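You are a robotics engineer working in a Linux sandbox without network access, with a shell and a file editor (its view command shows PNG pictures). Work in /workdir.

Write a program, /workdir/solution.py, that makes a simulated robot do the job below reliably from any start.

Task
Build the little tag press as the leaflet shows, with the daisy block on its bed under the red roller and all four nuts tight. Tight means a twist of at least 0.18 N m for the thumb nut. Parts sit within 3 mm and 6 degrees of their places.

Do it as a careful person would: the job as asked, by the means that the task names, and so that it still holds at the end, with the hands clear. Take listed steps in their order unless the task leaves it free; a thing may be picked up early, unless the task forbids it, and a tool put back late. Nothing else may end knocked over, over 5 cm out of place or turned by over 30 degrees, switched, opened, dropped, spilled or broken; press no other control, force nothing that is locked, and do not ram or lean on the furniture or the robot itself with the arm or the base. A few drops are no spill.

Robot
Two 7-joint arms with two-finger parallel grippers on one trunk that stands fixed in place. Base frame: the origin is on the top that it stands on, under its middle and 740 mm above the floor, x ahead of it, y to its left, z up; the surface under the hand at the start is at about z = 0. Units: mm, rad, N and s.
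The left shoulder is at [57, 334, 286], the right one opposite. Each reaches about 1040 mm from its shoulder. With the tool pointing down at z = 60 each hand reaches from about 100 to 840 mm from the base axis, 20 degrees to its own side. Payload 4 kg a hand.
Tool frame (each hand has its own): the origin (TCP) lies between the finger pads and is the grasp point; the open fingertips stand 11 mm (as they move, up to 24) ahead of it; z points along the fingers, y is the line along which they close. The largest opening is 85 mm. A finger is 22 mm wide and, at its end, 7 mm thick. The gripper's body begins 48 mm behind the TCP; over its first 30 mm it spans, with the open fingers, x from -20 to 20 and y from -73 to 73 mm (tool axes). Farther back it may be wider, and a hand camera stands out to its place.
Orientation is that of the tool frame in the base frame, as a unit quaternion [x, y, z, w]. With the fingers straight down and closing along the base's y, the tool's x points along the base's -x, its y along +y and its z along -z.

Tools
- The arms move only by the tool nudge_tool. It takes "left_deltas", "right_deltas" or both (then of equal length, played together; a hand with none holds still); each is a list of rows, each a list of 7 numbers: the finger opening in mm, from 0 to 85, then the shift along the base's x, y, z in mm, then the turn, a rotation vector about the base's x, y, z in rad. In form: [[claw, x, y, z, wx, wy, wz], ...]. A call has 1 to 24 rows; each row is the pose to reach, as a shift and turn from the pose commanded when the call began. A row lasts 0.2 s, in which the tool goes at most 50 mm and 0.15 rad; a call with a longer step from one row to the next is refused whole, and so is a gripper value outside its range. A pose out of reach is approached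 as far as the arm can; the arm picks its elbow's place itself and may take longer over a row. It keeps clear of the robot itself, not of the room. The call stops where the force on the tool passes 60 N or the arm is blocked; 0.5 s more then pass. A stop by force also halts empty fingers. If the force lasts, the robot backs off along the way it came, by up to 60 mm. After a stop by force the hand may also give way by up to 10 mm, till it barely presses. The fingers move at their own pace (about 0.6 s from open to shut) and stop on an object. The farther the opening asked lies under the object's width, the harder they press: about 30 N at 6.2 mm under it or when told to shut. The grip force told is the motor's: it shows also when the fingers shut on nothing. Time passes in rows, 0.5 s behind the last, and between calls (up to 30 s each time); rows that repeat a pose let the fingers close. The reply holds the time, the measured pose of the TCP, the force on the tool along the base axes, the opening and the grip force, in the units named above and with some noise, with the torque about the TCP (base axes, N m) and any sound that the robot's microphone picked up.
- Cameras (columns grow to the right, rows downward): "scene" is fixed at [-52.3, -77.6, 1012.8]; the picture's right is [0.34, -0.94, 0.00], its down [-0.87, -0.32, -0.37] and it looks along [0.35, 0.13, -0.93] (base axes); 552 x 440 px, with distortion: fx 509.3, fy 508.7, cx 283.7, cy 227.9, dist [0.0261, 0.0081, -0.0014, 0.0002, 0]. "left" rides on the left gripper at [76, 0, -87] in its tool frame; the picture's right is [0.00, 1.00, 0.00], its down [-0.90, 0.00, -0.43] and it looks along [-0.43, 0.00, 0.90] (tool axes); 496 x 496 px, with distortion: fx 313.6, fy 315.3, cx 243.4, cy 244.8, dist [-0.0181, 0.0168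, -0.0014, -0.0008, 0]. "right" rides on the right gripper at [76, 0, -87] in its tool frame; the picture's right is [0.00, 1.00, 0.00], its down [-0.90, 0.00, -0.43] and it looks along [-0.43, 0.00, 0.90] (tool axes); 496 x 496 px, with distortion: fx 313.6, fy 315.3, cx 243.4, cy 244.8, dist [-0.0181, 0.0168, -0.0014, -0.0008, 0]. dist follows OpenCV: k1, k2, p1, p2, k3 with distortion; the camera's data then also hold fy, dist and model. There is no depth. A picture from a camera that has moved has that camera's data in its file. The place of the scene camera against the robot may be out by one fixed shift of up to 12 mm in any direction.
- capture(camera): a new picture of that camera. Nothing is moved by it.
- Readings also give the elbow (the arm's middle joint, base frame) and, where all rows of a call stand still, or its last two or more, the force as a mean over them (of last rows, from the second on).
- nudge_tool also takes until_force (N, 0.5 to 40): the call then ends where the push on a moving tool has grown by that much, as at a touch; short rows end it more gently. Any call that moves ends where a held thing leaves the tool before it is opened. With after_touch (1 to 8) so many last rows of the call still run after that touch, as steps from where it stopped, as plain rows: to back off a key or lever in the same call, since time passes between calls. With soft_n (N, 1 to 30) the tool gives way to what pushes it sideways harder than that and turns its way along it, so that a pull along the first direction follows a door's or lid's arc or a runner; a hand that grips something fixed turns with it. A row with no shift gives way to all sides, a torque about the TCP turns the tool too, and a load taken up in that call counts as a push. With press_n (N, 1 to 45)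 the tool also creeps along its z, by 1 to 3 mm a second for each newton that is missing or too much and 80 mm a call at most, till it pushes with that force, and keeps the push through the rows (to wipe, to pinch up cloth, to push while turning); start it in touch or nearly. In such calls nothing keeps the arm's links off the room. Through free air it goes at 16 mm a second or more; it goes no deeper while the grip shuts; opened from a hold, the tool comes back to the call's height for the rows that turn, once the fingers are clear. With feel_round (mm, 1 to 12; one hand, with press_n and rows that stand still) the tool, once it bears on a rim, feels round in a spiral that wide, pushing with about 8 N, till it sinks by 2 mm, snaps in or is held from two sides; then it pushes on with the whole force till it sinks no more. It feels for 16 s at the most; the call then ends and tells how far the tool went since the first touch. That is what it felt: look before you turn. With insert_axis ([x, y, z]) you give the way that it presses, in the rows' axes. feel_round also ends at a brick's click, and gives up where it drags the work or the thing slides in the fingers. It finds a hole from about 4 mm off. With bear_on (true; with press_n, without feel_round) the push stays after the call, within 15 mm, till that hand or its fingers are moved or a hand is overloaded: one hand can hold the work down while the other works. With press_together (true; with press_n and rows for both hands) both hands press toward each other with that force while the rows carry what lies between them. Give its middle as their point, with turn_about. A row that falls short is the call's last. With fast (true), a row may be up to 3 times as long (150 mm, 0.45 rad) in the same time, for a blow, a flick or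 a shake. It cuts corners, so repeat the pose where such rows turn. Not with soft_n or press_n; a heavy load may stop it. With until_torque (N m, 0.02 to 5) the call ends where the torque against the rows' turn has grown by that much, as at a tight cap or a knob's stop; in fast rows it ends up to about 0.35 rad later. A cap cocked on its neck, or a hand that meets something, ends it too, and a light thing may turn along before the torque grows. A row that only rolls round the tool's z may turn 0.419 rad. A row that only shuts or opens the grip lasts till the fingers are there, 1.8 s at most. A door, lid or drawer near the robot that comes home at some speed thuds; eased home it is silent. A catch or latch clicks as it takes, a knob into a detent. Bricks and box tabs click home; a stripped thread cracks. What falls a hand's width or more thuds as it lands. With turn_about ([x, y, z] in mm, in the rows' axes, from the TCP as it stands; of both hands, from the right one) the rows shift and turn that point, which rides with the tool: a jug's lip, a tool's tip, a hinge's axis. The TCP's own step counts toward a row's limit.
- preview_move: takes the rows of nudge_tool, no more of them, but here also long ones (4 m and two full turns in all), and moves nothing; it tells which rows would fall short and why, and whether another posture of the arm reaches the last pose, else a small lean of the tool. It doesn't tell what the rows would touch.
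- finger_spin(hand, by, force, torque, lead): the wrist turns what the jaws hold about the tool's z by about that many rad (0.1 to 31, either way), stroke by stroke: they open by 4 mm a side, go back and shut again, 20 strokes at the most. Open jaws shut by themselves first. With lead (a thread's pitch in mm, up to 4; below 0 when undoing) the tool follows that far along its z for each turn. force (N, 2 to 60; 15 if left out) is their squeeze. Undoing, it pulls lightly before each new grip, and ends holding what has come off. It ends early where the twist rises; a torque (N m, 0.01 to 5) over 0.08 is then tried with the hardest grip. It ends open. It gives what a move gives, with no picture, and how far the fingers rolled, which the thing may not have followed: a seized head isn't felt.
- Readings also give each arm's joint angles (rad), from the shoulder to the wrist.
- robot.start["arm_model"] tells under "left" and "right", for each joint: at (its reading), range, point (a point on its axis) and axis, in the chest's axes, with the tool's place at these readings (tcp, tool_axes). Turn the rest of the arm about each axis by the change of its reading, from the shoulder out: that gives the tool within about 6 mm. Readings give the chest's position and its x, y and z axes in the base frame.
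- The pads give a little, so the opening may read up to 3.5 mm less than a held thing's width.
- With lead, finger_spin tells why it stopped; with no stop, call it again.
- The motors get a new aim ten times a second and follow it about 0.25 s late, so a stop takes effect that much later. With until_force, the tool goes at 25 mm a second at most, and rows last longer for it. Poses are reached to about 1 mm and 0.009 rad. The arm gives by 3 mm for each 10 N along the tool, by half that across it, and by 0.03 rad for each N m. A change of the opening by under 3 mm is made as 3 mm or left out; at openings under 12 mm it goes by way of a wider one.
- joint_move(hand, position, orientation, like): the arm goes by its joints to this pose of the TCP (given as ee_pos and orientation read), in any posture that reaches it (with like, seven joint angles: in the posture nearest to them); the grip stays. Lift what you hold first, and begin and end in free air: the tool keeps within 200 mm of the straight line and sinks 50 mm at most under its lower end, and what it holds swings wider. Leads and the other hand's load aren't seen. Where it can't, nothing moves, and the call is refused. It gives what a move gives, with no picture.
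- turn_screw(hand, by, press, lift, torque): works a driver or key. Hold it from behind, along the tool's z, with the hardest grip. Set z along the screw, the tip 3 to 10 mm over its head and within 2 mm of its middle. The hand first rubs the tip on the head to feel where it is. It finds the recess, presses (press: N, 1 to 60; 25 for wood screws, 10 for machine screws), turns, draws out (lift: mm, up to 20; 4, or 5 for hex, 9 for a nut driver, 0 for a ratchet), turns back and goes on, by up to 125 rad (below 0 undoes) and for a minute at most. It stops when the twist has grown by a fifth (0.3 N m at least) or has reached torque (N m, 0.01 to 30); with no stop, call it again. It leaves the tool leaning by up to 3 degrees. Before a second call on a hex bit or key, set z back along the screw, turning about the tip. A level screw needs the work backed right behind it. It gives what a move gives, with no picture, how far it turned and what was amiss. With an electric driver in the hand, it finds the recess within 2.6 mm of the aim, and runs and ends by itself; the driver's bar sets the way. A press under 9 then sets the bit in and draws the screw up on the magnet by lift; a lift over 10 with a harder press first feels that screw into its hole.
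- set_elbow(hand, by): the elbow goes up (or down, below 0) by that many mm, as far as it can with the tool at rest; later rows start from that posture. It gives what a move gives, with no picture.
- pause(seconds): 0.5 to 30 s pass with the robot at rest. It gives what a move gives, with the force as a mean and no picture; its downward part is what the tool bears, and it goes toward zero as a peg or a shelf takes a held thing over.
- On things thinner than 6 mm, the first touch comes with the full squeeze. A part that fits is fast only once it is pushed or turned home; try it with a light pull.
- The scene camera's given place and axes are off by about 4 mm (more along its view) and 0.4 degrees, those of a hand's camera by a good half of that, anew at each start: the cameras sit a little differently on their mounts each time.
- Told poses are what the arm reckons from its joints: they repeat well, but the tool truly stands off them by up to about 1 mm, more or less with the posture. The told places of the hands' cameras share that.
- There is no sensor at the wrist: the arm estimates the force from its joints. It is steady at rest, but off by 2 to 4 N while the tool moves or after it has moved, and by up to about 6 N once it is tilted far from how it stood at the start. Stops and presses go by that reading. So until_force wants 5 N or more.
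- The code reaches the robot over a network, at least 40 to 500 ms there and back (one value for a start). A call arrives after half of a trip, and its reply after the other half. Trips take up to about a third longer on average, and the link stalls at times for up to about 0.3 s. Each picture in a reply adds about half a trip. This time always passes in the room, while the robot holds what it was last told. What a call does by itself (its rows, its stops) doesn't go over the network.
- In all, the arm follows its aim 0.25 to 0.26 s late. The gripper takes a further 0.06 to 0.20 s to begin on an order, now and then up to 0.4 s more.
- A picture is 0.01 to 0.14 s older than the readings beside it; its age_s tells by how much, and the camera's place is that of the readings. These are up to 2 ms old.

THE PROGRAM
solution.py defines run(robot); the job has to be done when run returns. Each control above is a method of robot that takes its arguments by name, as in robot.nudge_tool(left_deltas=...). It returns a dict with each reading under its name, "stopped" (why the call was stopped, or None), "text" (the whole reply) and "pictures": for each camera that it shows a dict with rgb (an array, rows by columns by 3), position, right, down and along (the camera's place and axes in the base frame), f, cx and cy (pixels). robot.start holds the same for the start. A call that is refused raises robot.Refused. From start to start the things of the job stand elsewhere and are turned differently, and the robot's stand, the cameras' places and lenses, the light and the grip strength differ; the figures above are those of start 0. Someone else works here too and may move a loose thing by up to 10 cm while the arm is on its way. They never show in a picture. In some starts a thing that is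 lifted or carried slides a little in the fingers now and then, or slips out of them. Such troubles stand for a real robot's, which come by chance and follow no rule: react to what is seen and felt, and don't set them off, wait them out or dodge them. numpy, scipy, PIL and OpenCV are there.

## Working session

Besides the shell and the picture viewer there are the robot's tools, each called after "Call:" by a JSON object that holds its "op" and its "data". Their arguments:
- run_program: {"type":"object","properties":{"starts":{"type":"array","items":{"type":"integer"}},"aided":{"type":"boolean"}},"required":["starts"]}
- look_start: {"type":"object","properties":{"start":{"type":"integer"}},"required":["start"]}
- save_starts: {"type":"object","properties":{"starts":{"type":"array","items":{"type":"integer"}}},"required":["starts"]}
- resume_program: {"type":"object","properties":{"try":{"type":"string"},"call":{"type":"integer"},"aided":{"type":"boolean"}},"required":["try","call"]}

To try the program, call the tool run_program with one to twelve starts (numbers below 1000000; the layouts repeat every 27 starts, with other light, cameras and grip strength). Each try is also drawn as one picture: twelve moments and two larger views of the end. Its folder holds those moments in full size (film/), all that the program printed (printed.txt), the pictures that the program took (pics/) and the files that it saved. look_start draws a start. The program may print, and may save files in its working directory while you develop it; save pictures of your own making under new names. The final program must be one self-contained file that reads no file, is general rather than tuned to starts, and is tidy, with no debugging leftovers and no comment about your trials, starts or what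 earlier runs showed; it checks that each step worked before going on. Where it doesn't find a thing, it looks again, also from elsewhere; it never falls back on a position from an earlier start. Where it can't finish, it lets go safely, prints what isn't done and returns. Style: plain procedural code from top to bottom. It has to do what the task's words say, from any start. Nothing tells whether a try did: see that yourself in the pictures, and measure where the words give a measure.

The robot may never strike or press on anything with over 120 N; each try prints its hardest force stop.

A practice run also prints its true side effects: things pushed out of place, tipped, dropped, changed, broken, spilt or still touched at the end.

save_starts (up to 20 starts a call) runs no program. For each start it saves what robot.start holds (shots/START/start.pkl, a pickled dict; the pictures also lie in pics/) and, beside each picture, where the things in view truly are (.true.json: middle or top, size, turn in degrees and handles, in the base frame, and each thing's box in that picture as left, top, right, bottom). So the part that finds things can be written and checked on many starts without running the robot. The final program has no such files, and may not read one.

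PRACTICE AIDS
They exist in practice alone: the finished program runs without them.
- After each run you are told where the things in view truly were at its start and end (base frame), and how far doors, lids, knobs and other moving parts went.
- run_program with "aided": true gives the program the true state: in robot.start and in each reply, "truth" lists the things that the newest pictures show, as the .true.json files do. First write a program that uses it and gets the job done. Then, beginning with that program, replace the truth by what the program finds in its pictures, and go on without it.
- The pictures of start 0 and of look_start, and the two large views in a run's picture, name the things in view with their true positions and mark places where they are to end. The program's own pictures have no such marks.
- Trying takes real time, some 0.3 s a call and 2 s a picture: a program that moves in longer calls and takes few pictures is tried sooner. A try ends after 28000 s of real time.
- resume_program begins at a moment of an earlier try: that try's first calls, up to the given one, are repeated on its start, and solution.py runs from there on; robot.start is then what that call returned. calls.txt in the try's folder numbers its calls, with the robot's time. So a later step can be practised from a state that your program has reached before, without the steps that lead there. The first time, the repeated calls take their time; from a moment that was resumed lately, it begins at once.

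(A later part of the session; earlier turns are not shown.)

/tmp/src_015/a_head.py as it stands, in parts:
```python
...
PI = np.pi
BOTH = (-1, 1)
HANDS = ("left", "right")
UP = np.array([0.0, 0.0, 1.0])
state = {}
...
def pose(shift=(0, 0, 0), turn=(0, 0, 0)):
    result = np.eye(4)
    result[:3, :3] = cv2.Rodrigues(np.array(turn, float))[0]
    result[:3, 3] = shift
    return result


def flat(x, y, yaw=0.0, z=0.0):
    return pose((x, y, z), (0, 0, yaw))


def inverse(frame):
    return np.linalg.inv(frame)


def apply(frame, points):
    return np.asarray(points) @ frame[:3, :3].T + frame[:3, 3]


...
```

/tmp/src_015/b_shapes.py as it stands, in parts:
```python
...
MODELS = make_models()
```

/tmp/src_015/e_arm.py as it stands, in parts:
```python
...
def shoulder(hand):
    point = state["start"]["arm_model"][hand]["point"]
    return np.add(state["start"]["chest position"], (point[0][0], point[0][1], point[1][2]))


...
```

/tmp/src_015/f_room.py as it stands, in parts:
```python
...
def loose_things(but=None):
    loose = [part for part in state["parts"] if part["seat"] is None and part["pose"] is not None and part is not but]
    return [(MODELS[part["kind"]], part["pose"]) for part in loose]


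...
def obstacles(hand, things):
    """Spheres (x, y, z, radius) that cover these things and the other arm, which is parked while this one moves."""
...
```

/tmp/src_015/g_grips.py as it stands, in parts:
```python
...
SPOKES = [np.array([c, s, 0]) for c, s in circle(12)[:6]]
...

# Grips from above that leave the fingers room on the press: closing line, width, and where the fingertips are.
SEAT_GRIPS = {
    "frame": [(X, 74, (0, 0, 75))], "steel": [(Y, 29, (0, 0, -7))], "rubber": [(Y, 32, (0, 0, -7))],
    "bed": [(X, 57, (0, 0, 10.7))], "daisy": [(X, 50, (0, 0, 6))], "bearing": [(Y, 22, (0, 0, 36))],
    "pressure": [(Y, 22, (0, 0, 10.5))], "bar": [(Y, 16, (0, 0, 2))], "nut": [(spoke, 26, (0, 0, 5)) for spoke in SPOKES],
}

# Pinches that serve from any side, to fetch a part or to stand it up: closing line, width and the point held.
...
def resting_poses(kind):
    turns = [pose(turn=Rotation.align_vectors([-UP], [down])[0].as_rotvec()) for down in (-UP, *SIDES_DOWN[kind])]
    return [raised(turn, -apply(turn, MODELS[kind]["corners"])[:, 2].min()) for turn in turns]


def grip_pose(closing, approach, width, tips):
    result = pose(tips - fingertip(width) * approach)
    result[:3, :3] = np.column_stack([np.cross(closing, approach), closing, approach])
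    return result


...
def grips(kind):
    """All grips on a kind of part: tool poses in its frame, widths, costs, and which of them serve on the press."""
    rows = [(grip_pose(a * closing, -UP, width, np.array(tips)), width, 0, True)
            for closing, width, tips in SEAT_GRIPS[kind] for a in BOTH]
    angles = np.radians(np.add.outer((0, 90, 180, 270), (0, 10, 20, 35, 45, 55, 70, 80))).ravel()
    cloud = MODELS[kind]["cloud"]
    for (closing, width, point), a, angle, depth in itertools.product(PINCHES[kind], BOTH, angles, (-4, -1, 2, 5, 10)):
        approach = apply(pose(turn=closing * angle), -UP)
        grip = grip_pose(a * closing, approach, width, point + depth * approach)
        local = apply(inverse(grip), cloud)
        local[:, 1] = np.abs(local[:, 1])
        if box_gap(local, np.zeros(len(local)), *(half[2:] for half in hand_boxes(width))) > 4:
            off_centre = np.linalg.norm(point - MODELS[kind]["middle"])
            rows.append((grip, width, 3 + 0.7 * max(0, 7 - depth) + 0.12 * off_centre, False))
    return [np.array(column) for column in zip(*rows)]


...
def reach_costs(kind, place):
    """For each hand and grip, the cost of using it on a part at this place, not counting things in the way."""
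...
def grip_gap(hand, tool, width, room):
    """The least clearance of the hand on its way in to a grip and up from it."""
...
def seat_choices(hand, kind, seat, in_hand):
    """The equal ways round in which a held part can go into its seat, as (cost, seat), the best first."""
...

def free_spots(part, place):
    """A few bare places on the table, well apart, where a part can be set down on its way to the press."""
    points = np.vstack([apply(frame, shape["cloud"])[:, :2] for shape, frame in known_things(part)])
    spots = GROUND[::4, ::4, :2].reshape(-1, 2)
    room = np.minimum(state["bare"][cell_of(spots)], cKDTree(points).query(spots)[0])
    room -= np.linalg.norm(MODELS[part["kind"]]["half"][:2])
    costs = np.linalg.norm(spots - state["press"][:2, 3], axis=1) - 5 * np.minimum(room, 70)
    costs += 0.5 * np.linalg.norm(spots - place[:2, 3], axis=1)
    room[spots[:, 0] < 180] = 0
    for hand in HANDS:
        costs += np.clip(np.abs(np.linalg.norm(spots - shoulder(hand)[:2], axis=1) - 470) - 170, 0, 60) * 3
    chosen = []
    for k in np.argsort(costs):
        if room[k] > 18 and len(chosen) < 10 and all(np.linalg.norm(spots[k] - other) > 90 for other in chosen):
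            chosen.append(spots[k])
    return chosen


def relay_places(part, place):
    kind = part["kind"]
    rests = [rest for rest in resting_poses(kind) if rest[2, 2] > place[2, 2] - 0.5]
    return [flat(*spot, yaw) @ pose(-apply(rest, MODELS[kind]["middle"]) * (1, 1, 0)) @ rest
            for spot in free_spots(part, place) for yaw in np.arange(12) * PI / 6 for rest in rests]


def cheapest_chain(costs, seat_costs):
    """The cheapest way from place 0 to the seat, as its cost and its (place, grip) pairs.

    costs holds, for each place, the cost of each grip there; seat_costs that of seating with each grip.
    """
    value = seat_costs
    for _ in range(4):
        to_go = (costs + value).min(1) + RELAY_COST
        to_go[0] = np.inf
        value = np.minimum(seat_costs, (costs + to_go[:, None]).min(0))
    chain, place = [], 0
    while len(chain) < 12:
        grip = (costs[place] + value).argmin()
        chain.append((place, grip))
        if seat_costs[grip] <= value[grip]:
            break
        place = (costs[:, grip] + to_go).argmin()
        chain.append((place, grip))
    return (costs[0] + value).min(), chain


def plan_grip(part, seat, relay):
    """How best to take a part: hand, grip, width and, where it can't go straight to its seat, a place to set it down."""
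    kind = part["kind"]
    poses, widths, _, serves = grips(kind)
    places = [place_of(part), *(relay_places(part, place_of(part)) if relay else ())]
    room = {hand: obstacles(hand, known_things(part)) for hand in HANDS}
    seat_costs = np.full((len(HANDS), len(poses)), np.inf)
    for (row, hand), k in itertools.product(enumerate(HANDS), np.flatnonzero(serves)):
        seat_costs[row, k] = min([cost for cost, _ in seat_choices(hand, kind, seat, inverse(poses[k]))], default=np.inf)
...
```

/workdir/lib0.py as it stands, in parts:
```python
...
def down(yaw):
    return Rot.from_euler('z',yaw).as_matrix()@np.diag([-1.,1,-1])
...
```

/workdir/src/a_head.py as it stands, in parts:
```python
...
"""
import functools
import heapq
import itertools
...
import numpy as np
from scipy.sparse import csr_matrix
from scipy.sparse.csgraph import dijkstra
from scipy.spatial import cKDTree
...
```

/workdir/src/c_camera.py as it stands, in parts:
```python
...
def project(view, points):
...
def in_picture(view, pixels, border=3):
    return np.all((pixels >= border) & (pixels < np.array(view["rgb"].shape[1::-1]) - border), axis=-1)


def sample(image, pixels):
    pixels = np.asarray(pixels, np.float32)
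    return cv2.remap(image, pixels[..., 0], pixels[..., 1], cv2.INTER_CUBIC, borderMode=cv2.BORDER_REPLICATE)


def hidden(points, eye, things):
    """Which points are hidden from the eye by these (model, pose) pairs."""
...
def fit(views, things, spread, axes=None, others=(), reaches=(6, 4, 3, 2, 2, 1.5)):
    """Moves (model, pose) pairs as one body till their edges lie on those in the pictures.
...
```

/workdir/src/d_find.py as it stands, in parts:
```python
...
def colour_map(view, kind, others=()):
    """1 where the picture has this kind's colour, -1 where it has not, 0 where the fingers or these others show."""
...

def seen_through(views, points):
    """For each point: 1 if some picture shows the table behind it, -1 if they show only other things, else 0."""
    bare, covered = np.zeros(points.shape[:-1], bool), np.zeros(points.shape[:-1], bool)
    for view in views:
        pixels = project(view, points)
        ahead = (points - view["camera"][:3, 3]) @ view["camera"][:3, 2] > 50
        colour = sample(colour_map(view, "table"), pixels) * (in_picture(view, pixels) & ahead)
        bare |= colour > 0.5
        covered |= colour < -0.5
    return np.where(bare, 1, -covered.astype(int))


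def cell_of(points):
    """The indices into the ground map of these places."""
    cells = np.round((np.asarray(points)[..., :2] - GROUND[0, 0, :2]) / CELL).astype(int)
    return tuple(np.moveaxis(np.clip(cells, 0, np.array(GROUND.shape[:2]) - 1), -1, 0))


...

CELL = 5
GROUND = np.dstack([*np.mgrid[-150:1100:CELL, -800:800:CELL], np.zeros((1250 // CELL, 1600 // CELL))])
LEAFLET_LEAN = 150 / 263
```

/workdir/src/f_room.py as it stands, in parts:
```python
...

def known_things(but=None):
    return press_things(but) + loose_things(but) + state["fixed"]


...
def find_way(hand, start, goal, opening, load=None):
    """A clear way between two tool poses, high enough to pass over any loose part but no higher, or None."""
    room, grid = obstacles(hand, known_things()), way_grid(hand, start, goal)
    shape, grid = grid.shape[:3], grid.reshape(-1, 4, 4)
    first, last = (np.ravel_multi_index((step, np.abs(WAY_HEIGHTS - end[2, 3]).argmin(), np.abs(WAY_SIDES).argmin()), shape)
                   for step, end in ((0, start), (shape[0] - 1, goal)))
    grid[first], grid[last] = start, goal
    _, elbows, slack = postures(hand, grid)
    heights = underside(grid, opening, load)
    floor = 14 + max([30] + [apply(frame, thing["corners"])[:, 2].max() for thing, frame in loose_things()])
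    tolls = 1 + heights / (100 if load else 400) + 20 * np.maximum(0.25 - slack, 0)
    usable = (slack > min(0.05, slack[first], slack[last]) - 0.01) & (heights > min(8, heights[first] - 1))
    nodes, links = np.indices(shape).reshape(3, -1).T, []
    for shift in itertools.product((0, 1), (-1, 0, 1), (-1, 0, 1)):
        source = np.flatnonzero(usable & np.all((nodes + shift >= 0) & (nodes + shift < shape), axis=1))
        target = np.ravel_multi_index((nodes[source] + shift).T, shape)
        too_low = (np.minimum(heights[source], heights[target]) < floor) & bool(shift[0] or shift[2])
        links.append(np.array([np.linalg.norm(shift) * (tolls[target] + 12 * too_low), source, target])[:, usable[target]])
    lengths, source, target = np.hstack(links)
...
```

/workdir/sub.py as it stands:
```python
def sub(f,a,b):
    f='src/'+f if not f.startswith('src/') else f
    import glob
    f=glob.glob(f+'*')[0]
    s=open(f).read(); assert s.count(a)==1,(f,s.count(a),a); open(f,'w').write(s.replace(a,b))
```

```bash
cd /workdir && grep -n "press \[" runs/015_*/log.txt | awk '$(NF-1)<0.45' | cut -c1-120; python - <<'EOF'
from sub import sub
# ---------------- grips
sub('g_','''# Grips from above that leave the fingers room on the press: closing line, width, and where the fingertips are.
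SEAT_GRIPS = {
    "frame": [(X, 74, (0, 0, 75))], "steel": [(Y, 29, (0, 0, -7))], "rubber": [(Y, 32, (0, 0, -7))],
    "bed": [(X, 57, (0, 0, 10.7))], "daisy": [(X, 50, (0, 0, 6))], "bearing": [(Y, 22, (0, 0, 36))],
    "pressure": [(Y, 22, (0, 0, 10.5))], "bar": [(Y, 16, (0, 0, 2))], "nut": [(spoke, 26, (0, 0, 5)) for spoke in SPOKES],
}
''','''# Grips from above that leave the fingers room on the press: closing line, width, where the fingertips are,
# how far above its seat the part has to be let go, and a cost for a weak hold.
SEAT_GRIPS = {
    "frame": [(X, 74, (0, 0, 75), 0, 0)], "steel": [(Y, 29, (0, 0, -10), 0, 0)], "rubber": [(Y, 32, (0, 0, -10), 0, 0)],
    "bed": [*((Y, 56, (a * 66, 0, 1.5), 5, 0) for a in BOTH), *((Y, 56, (a * 81, 0, 1.5), 0, 9) for a in BOTH),
            (X, 57, (0, 0, 10.7), 0, 14)],
    "daisy": [(X, 50, (0, 0, 6), 0, 0)], "bearing": [(Y, 22, (0, 0, 36), 0, 0)],
    "pressure": [(Y, 22, (0, 0, 10.5), 3.5, 0)], "bar": [(Y, 16, (0, 0, 2), 0, 0)],
    "nut": [(spoke, 26, (0, 0, 4), 5, 0) for spoke in SPOKES],
}
''')
sub('g_','''    """All grips on a kind of part: tool poses in its frame, widths, costs, and which of them serve on the press."""
    rows = [(grip_pose(a * closing, -UP, width, np.array(tips)), width, 0, True)
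            for closing, width, tips in SEAT_GRIPS[kind] for a in BOTH]''','''    """All grips on a kind of part: tool poses in its frame, widths, costs, and letting-go heights (-1: no seat grip)."""
    rows = [(grip_pose(a * closing, -UP, width, np.array(tips)), width, cost, above)
            for closing, width, tips, above, cost in SEAT_GRIPS[kind] for a in BOTH]''')
sub('g_','0.12 * off_centre, False))','0.12 * off_centre, -1))')
s=open('src/g_grips.py').read()
a=s.index('def free_spots');b=s.index('def cheapest_chain')
s=s[:a]+'''def relay_places(part, place):
    """Poses on a few bare spots of the table, well apart, in which a part can be set down."""
    shape = MODELS[part["kind"]]
    points = np.vstack([apply(frame, thing["cloud"])[:, :2] for thing, frame in known_things(part)])
    free = np.minimum(state["bare"], cKDTree(points).query(GROUND[..., :2], distance_upper_bound=100)[0])
    spots = GROUND[::4, ::4][free[::4, ::4] > 20]
    stands = [flat(0, 0, yaw) @ pose(-apply(rest, shape["middle"]) * (1, 1, 0)) @ rest for yaw in np.arange(12) * PI / 6
              for rest in resting_poses(part["kind"]) if rest[2, 2] > place[2, 2] - 0.5]
    footprints = [np.unique(np.round(apply(stand, shape["cloud"]) * (0.1, 0.1, 0)), axis=0) * 10 for stand in stands]
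    rooms = np.array([free[cell_of(spots[:, None] + footprint)].min(1) for footprint in footprints])
    costs = np.linalg.norm(spots - state["press"][:3, 3], axis=1) + 0.5 * np.linalg.norm(spots - place[:3, 3], axis=1)
    costs += 4 * np.maximum(200 - spots[:, 0], 0) - 5 * np.minimum(rooms, 70).mean(0)
    costs[rooms.max(0) < 15] = np.inf
    left, right = (np.maximum(np.abs(np.linalg.norm((spots - shoulder(hand))[:, :2], axis=1) - 470) - 170, 0)
                   for hand in HANDS)
    places = []
    for awkward in (left + right, left, left + right, right) * 3:
        k = np.argmin(costs + 4 * awkward)
        if np.isfinite(costs[k]):
            places += [pose(spots[k]) @ stand for stand, room in zip(stands, rooms[:, k]) if room >= 15]
            costs[np.linalg.norm(spots - spots[k], axis=1) < 80] = np.inf
    return places


'''+s[b:]
a=s.index('def plan_grip')
s=s[:a]+'''def seating_costs(kind, seat):
    """For each hand and grip, the cost of putting a part into this seat with it. With no seat, any grip will do."""
    poses, _, _, heights = grips(kind)
    if seat is None:
        return np.zeros(len(HANDS) * len(poses))
    return np.array([min([cost for cost, _ in seat_choices(hand, kind, seat, inverse(grip))], default=np.inf)
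                     if height >= 0 else np.inf for hand in HANDS for grip, height in zip(poses, heights)])


def plan_grip(part, seat, relay=False, later_things=()):
    """How best to take a part and, where it can't go straight to its seat, where to set it down. Or None."""
    kind = part["kind"]
    poses, widths, _, heights = grips(kind)
    places = [part["pose"], *(relay_places(part, part["pose"]) if relay else ())]
    room = {hand: obstacles(hand, [*known_things(part), *later_things]) for hand in HANDS}
    seat_costs = seating_costs(kind, seat)
    costs = np.array([reach_costs(kind, place).ravel() for place in places])
    checked = np.zeros(costs.shape, bool)
    for hand, tool in part["failed"]:
        alike = np.linalg.norm(((places[0] @ poses - tool) * (60, 60, 60, 0.3))[:, :3], axis=(1, 2)) < 12
        costs[0].reshape(len(HANDS), -1)[HANDS.index(hand), alike] += 12
    while True:
        total, chain = cheapest_chain(costs, seat_costs)
        unchecked = [link for link in chain if not checked[link]]
        if np.isinf(total) or not unchecked:
            break
        if len(places) > 1 and not checked[0].any():
            unchecked = [(0, grip) for grip in np.flatnonzero(np.isfinite(costs[0]))]
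        for place, grip in unchecked:
            hand, k = HANDS[grip // len(poses)], grip % len(poses)
            gap = grip_gap(hand, places[place] @ poses[k], widths[k], room[hand])
            costs[place, grip] += 0.8 * max(12 - gap, 0) if gap > (5 if place else 0.3) else np.inf
            costs[place, grip] += 1.5 * (place == 0 and hand != state["hand"])
            checked[place, grip] = True
    if np.isinf(total):
        return None
    row, k = divmod(chain[0][1], len(poses))
    return {"cost": total, "part": part, "from": places[0], "relay": places[chain[1][0]] if len(chain) > 1 else None,
            "hand": HANDS[row], "grip": poses[k], "width": widths[k], "let go": heights[k]}


'''
open('src/g_grips.py','w').write(s)

sub('f_','''    floor = 14 + max([30] + [apply(frame, thing["corners"])[:, 2].max() for thing, frame in loose_things()])
''','''    tops = [apply(frame, thing["corners"])[:, 2].max() for thing, frame in loose_things()]
    tops += [2 * MODELS[part["kind"]]["half"][2] for part in state["parts"] if part["pose"] is part["seat"] is None]
    floor = 14 + max(30, *tops) if not load else 14 + max([30, *tops[:len(loose_things())]])
''')
sub('f_','''    tops = [apply(frame, thing["corners"])[:, 2].max() for thing, frame in loose_things()]
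    tops += [2 * MODELS[part["kind"]]["half"][2] for part in state["parts"] if part["pose"] is part["seat"] is None]
    floor = 14 + max(30, *tops) if not load else 14 + max([30, *tops[:len(loose_things())]])
''','''    floor = 14 + tallest_loose_part()
''')
sub('f_','''def known_things(but=None):''','''def tallest_loose_part():
    """How high the loose parts reach; one that isn't found yet may stand anywhere."""
    held = state["plan"]["part"] if state["load"] else None
    loose = [part for part in state["parts"] if part["seat"] is None and part is not held]
    return max([30] + [apply(pose() if part["pose"] is None else part["pose"], MODELS[part["kind"]]["corners"])[:, 2].max()
                       for part in loose])


def known_things(but=None):''')

# ---------------- general search
sub('d_','''def seen_through(views, points):''','''def colour_volume(views, kind, corner, size, others):
    """Rates the voxels of a box from -1 to 1 by how well the pictures agree that this kind's colour is there."""
    points = corner + VOXEL * np.moveaxis(np.indices(size), 0, -1).reshape(size[0], -1, 3)
    twins = [thing for thing in others if thing[0] is MODELS[kind]]
    votes = []
    for view in views:
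        pixels = project(view, points)
        ahead = (points - view["camera"][:3, 3]) @ view["camera"][:3, 2] > 50
        votes.append(sample(colour_map(view, kind, twins), pixels).clip(-1, 1) * (in_picture(view, pixels) & ahead))
    likely = np.max(votes, 0) > 0.3
    for view, vote in zip(views, votes):
        vote[likely] *= ~hidden(points[likely], view["camera"][:3, 3], others)
    return np.where(likely, np.mean(votes + np.minimum(votes, 0), 0).clip(-1, 1), -1).reshape(size)


def coloured_body(kind):
    """Some points of a part that have its colour, about the part's middle."""
    cloud = MODELS[kind]["cloud"] - MODELS[kind]["middle"]
    cloud = cloud[np.abs(cloud[:, 0]) < 38] if kind in ("steel", "rubber") else cloud
    return cloud[np.random.default_rng(0).permutation(len(cloud))[:120]]


def poses_in_volume(volume, corner, kind, middle):
    """Poses of any tilt near a middle that put a part where the volume is rated best, by a random climb."""
    random, body, shape = np.random.default_rng(0), 0.92 * coloured_body(kind), MODELS[kind]
    turns, middles = Rotation.random(3000, random).as_matrix(), middle + random.normal(0, shape["radius"] / 6, (3000, 3))
    ratings = np.full(len(turns), -np.inf)
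    for stride in np.geomspace(0.3, 0.03, 40):
        new_turns = Rotation.from_rotvec(random.normal(0, stride, middles.shape)).as_matrix() @ turns
        new_middles = middles + random.normal(0, 16 * stride, middles.shape)
        cells = (new_turns @ body.T + (new_middles - corner)[:, :, None]) / VOXEL
        new_ratings = map_coordinates(volume, cells.swapaxes(0, 1), order=1, cval=-1).mean(1)
        better = new_ratings > ratings
        turns[better], middles[better], ratings[better] = new_turns[better], new_middles[better], new_ratings[better]
        kept = np.argsort(-ratings)[:max(300, int(0.8 * len(ratings)))]
        turns, middles, ratings = turns[kept], middles[kept], ratings[kept]
    spreads = (turns * (shape["half"] / shape["radius"]) ** 2) @ turns.swapaxes(1, 2)
    features = np.c_[spreads.reshape(-1, 9) / 0.06, middles / 5]
    chosen = []
    for k in np.flatnonzero(ratings > max(0.05, ratings[0] - 0.25)):
        if len(chosen) < 16 and all(np.linalg.norm(features[k] - features[other]) > 1 for other in chosen):
            chosen.append(k)
    return [pose(middles[k], Rotation.from_matrix(turns[k]).as_rotvec()) @ pose(turn=(flip, 0, 0)) @ pose(-shape["middle"])
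            for k in chosen for flip in (0, PI)]


def coloured_places(views, kind, near, reach, others):
    """The colour volume round a place, its corner, and the middles of its clumps, the best first."""
    corner = np.array([near[0] - reach, near[1] - reach, 0])
    volume = colour_volume(views, kind, corner, (2 * reach // VOXEL, 2 * reach // VOXEL, 200 // VOXEL), others)
    sigma = MODELS[kind]["radius"] / (2.5 * VOXEL)
    density = gaussian_filter(np.maximum(volume - 0.3, 0), sigma, mode="constant")
    peaks = np.argwhere((density == maximum_filter(density, 7)) & (density > max(0.01, 0.25 * density.max())))
    return volume, corner, sorted(corner + VOXEL * peaks, key=lambda peak: -density[tuple((peak - corner).astype(int) // VOXEL)])


def evidence(views, kind, frame, others):
    """How far the edges found outweigh those missed, and the share found times the share of right colour."""
    weight = found = count = coloured = 0
    points = apply(frame, coloured_body(kind) + MODELS[kind]["middle"])
    for view in views:
        motion, share, samples = fit([view], [(MODELS[kind], frame)], (1, 1, 1, 0.004, 0.004, 0.01), None, others, (2.5, 2, 1.5))
        pixels = project(view, apply(motion, points))
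        shown = in_picture(view, pixels) & ~hidden(points, view["camera"][:3, 3], [*others, *view["blockers"]])
        coloured += (sample(colour_map(view, kind), pixels[None])[0][shown] > 0).sum()
        weight, found, count = weight + shown.sum(), found + share * samples, count + samples
    return found - 0.5 * count, found / max(count, 60) * min(1, 0.3 + coloured / max(weight, 1))


def fit_freely(views, kind, frame, others):
    middle = pose(apply(frame, MODELS[kind]["middle"]))
    for reaches in ((8, 6, 5, 4, 3, 3), (4, 3, 2.5, 2, 2, 2)):
        frame = fit(views, [(MODELS[kind], frame)], (4, 4, 4, 0.15, 0.15, 0.15), middle, others, reaches)[0] @ frame
    return frame


def seen_through(views, points):''')
sub('d_','CELL = 5\n','CELL, VOXEL = 5, 4\n')
sub('a_','from scipy.sparse import csr_matrix\n','from scipy.ndimage import gaussian_filter, map_coordinates, maximum_filter\nfrom scipy.sparse import csr_matrix\n')
sub('a_','import functools\n','import contextlib\nimport functools\n')
EOF
```

```text
runs/015_start0/log.txt:38:  34    130 press [ 0.82  0.03 -0.    0.    0.   -1.51] 0.27 588
runs/015_start3/log.txt:38:  34    130 press [ 2.11  1.75 -0.   -0.   -0.    0.85] 0.29 496
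runs/015_start4/log.txt:38:  33    129 press [ 0.34 -1.23 -0.   -0.    0.   -0.21] 0.34 515
```

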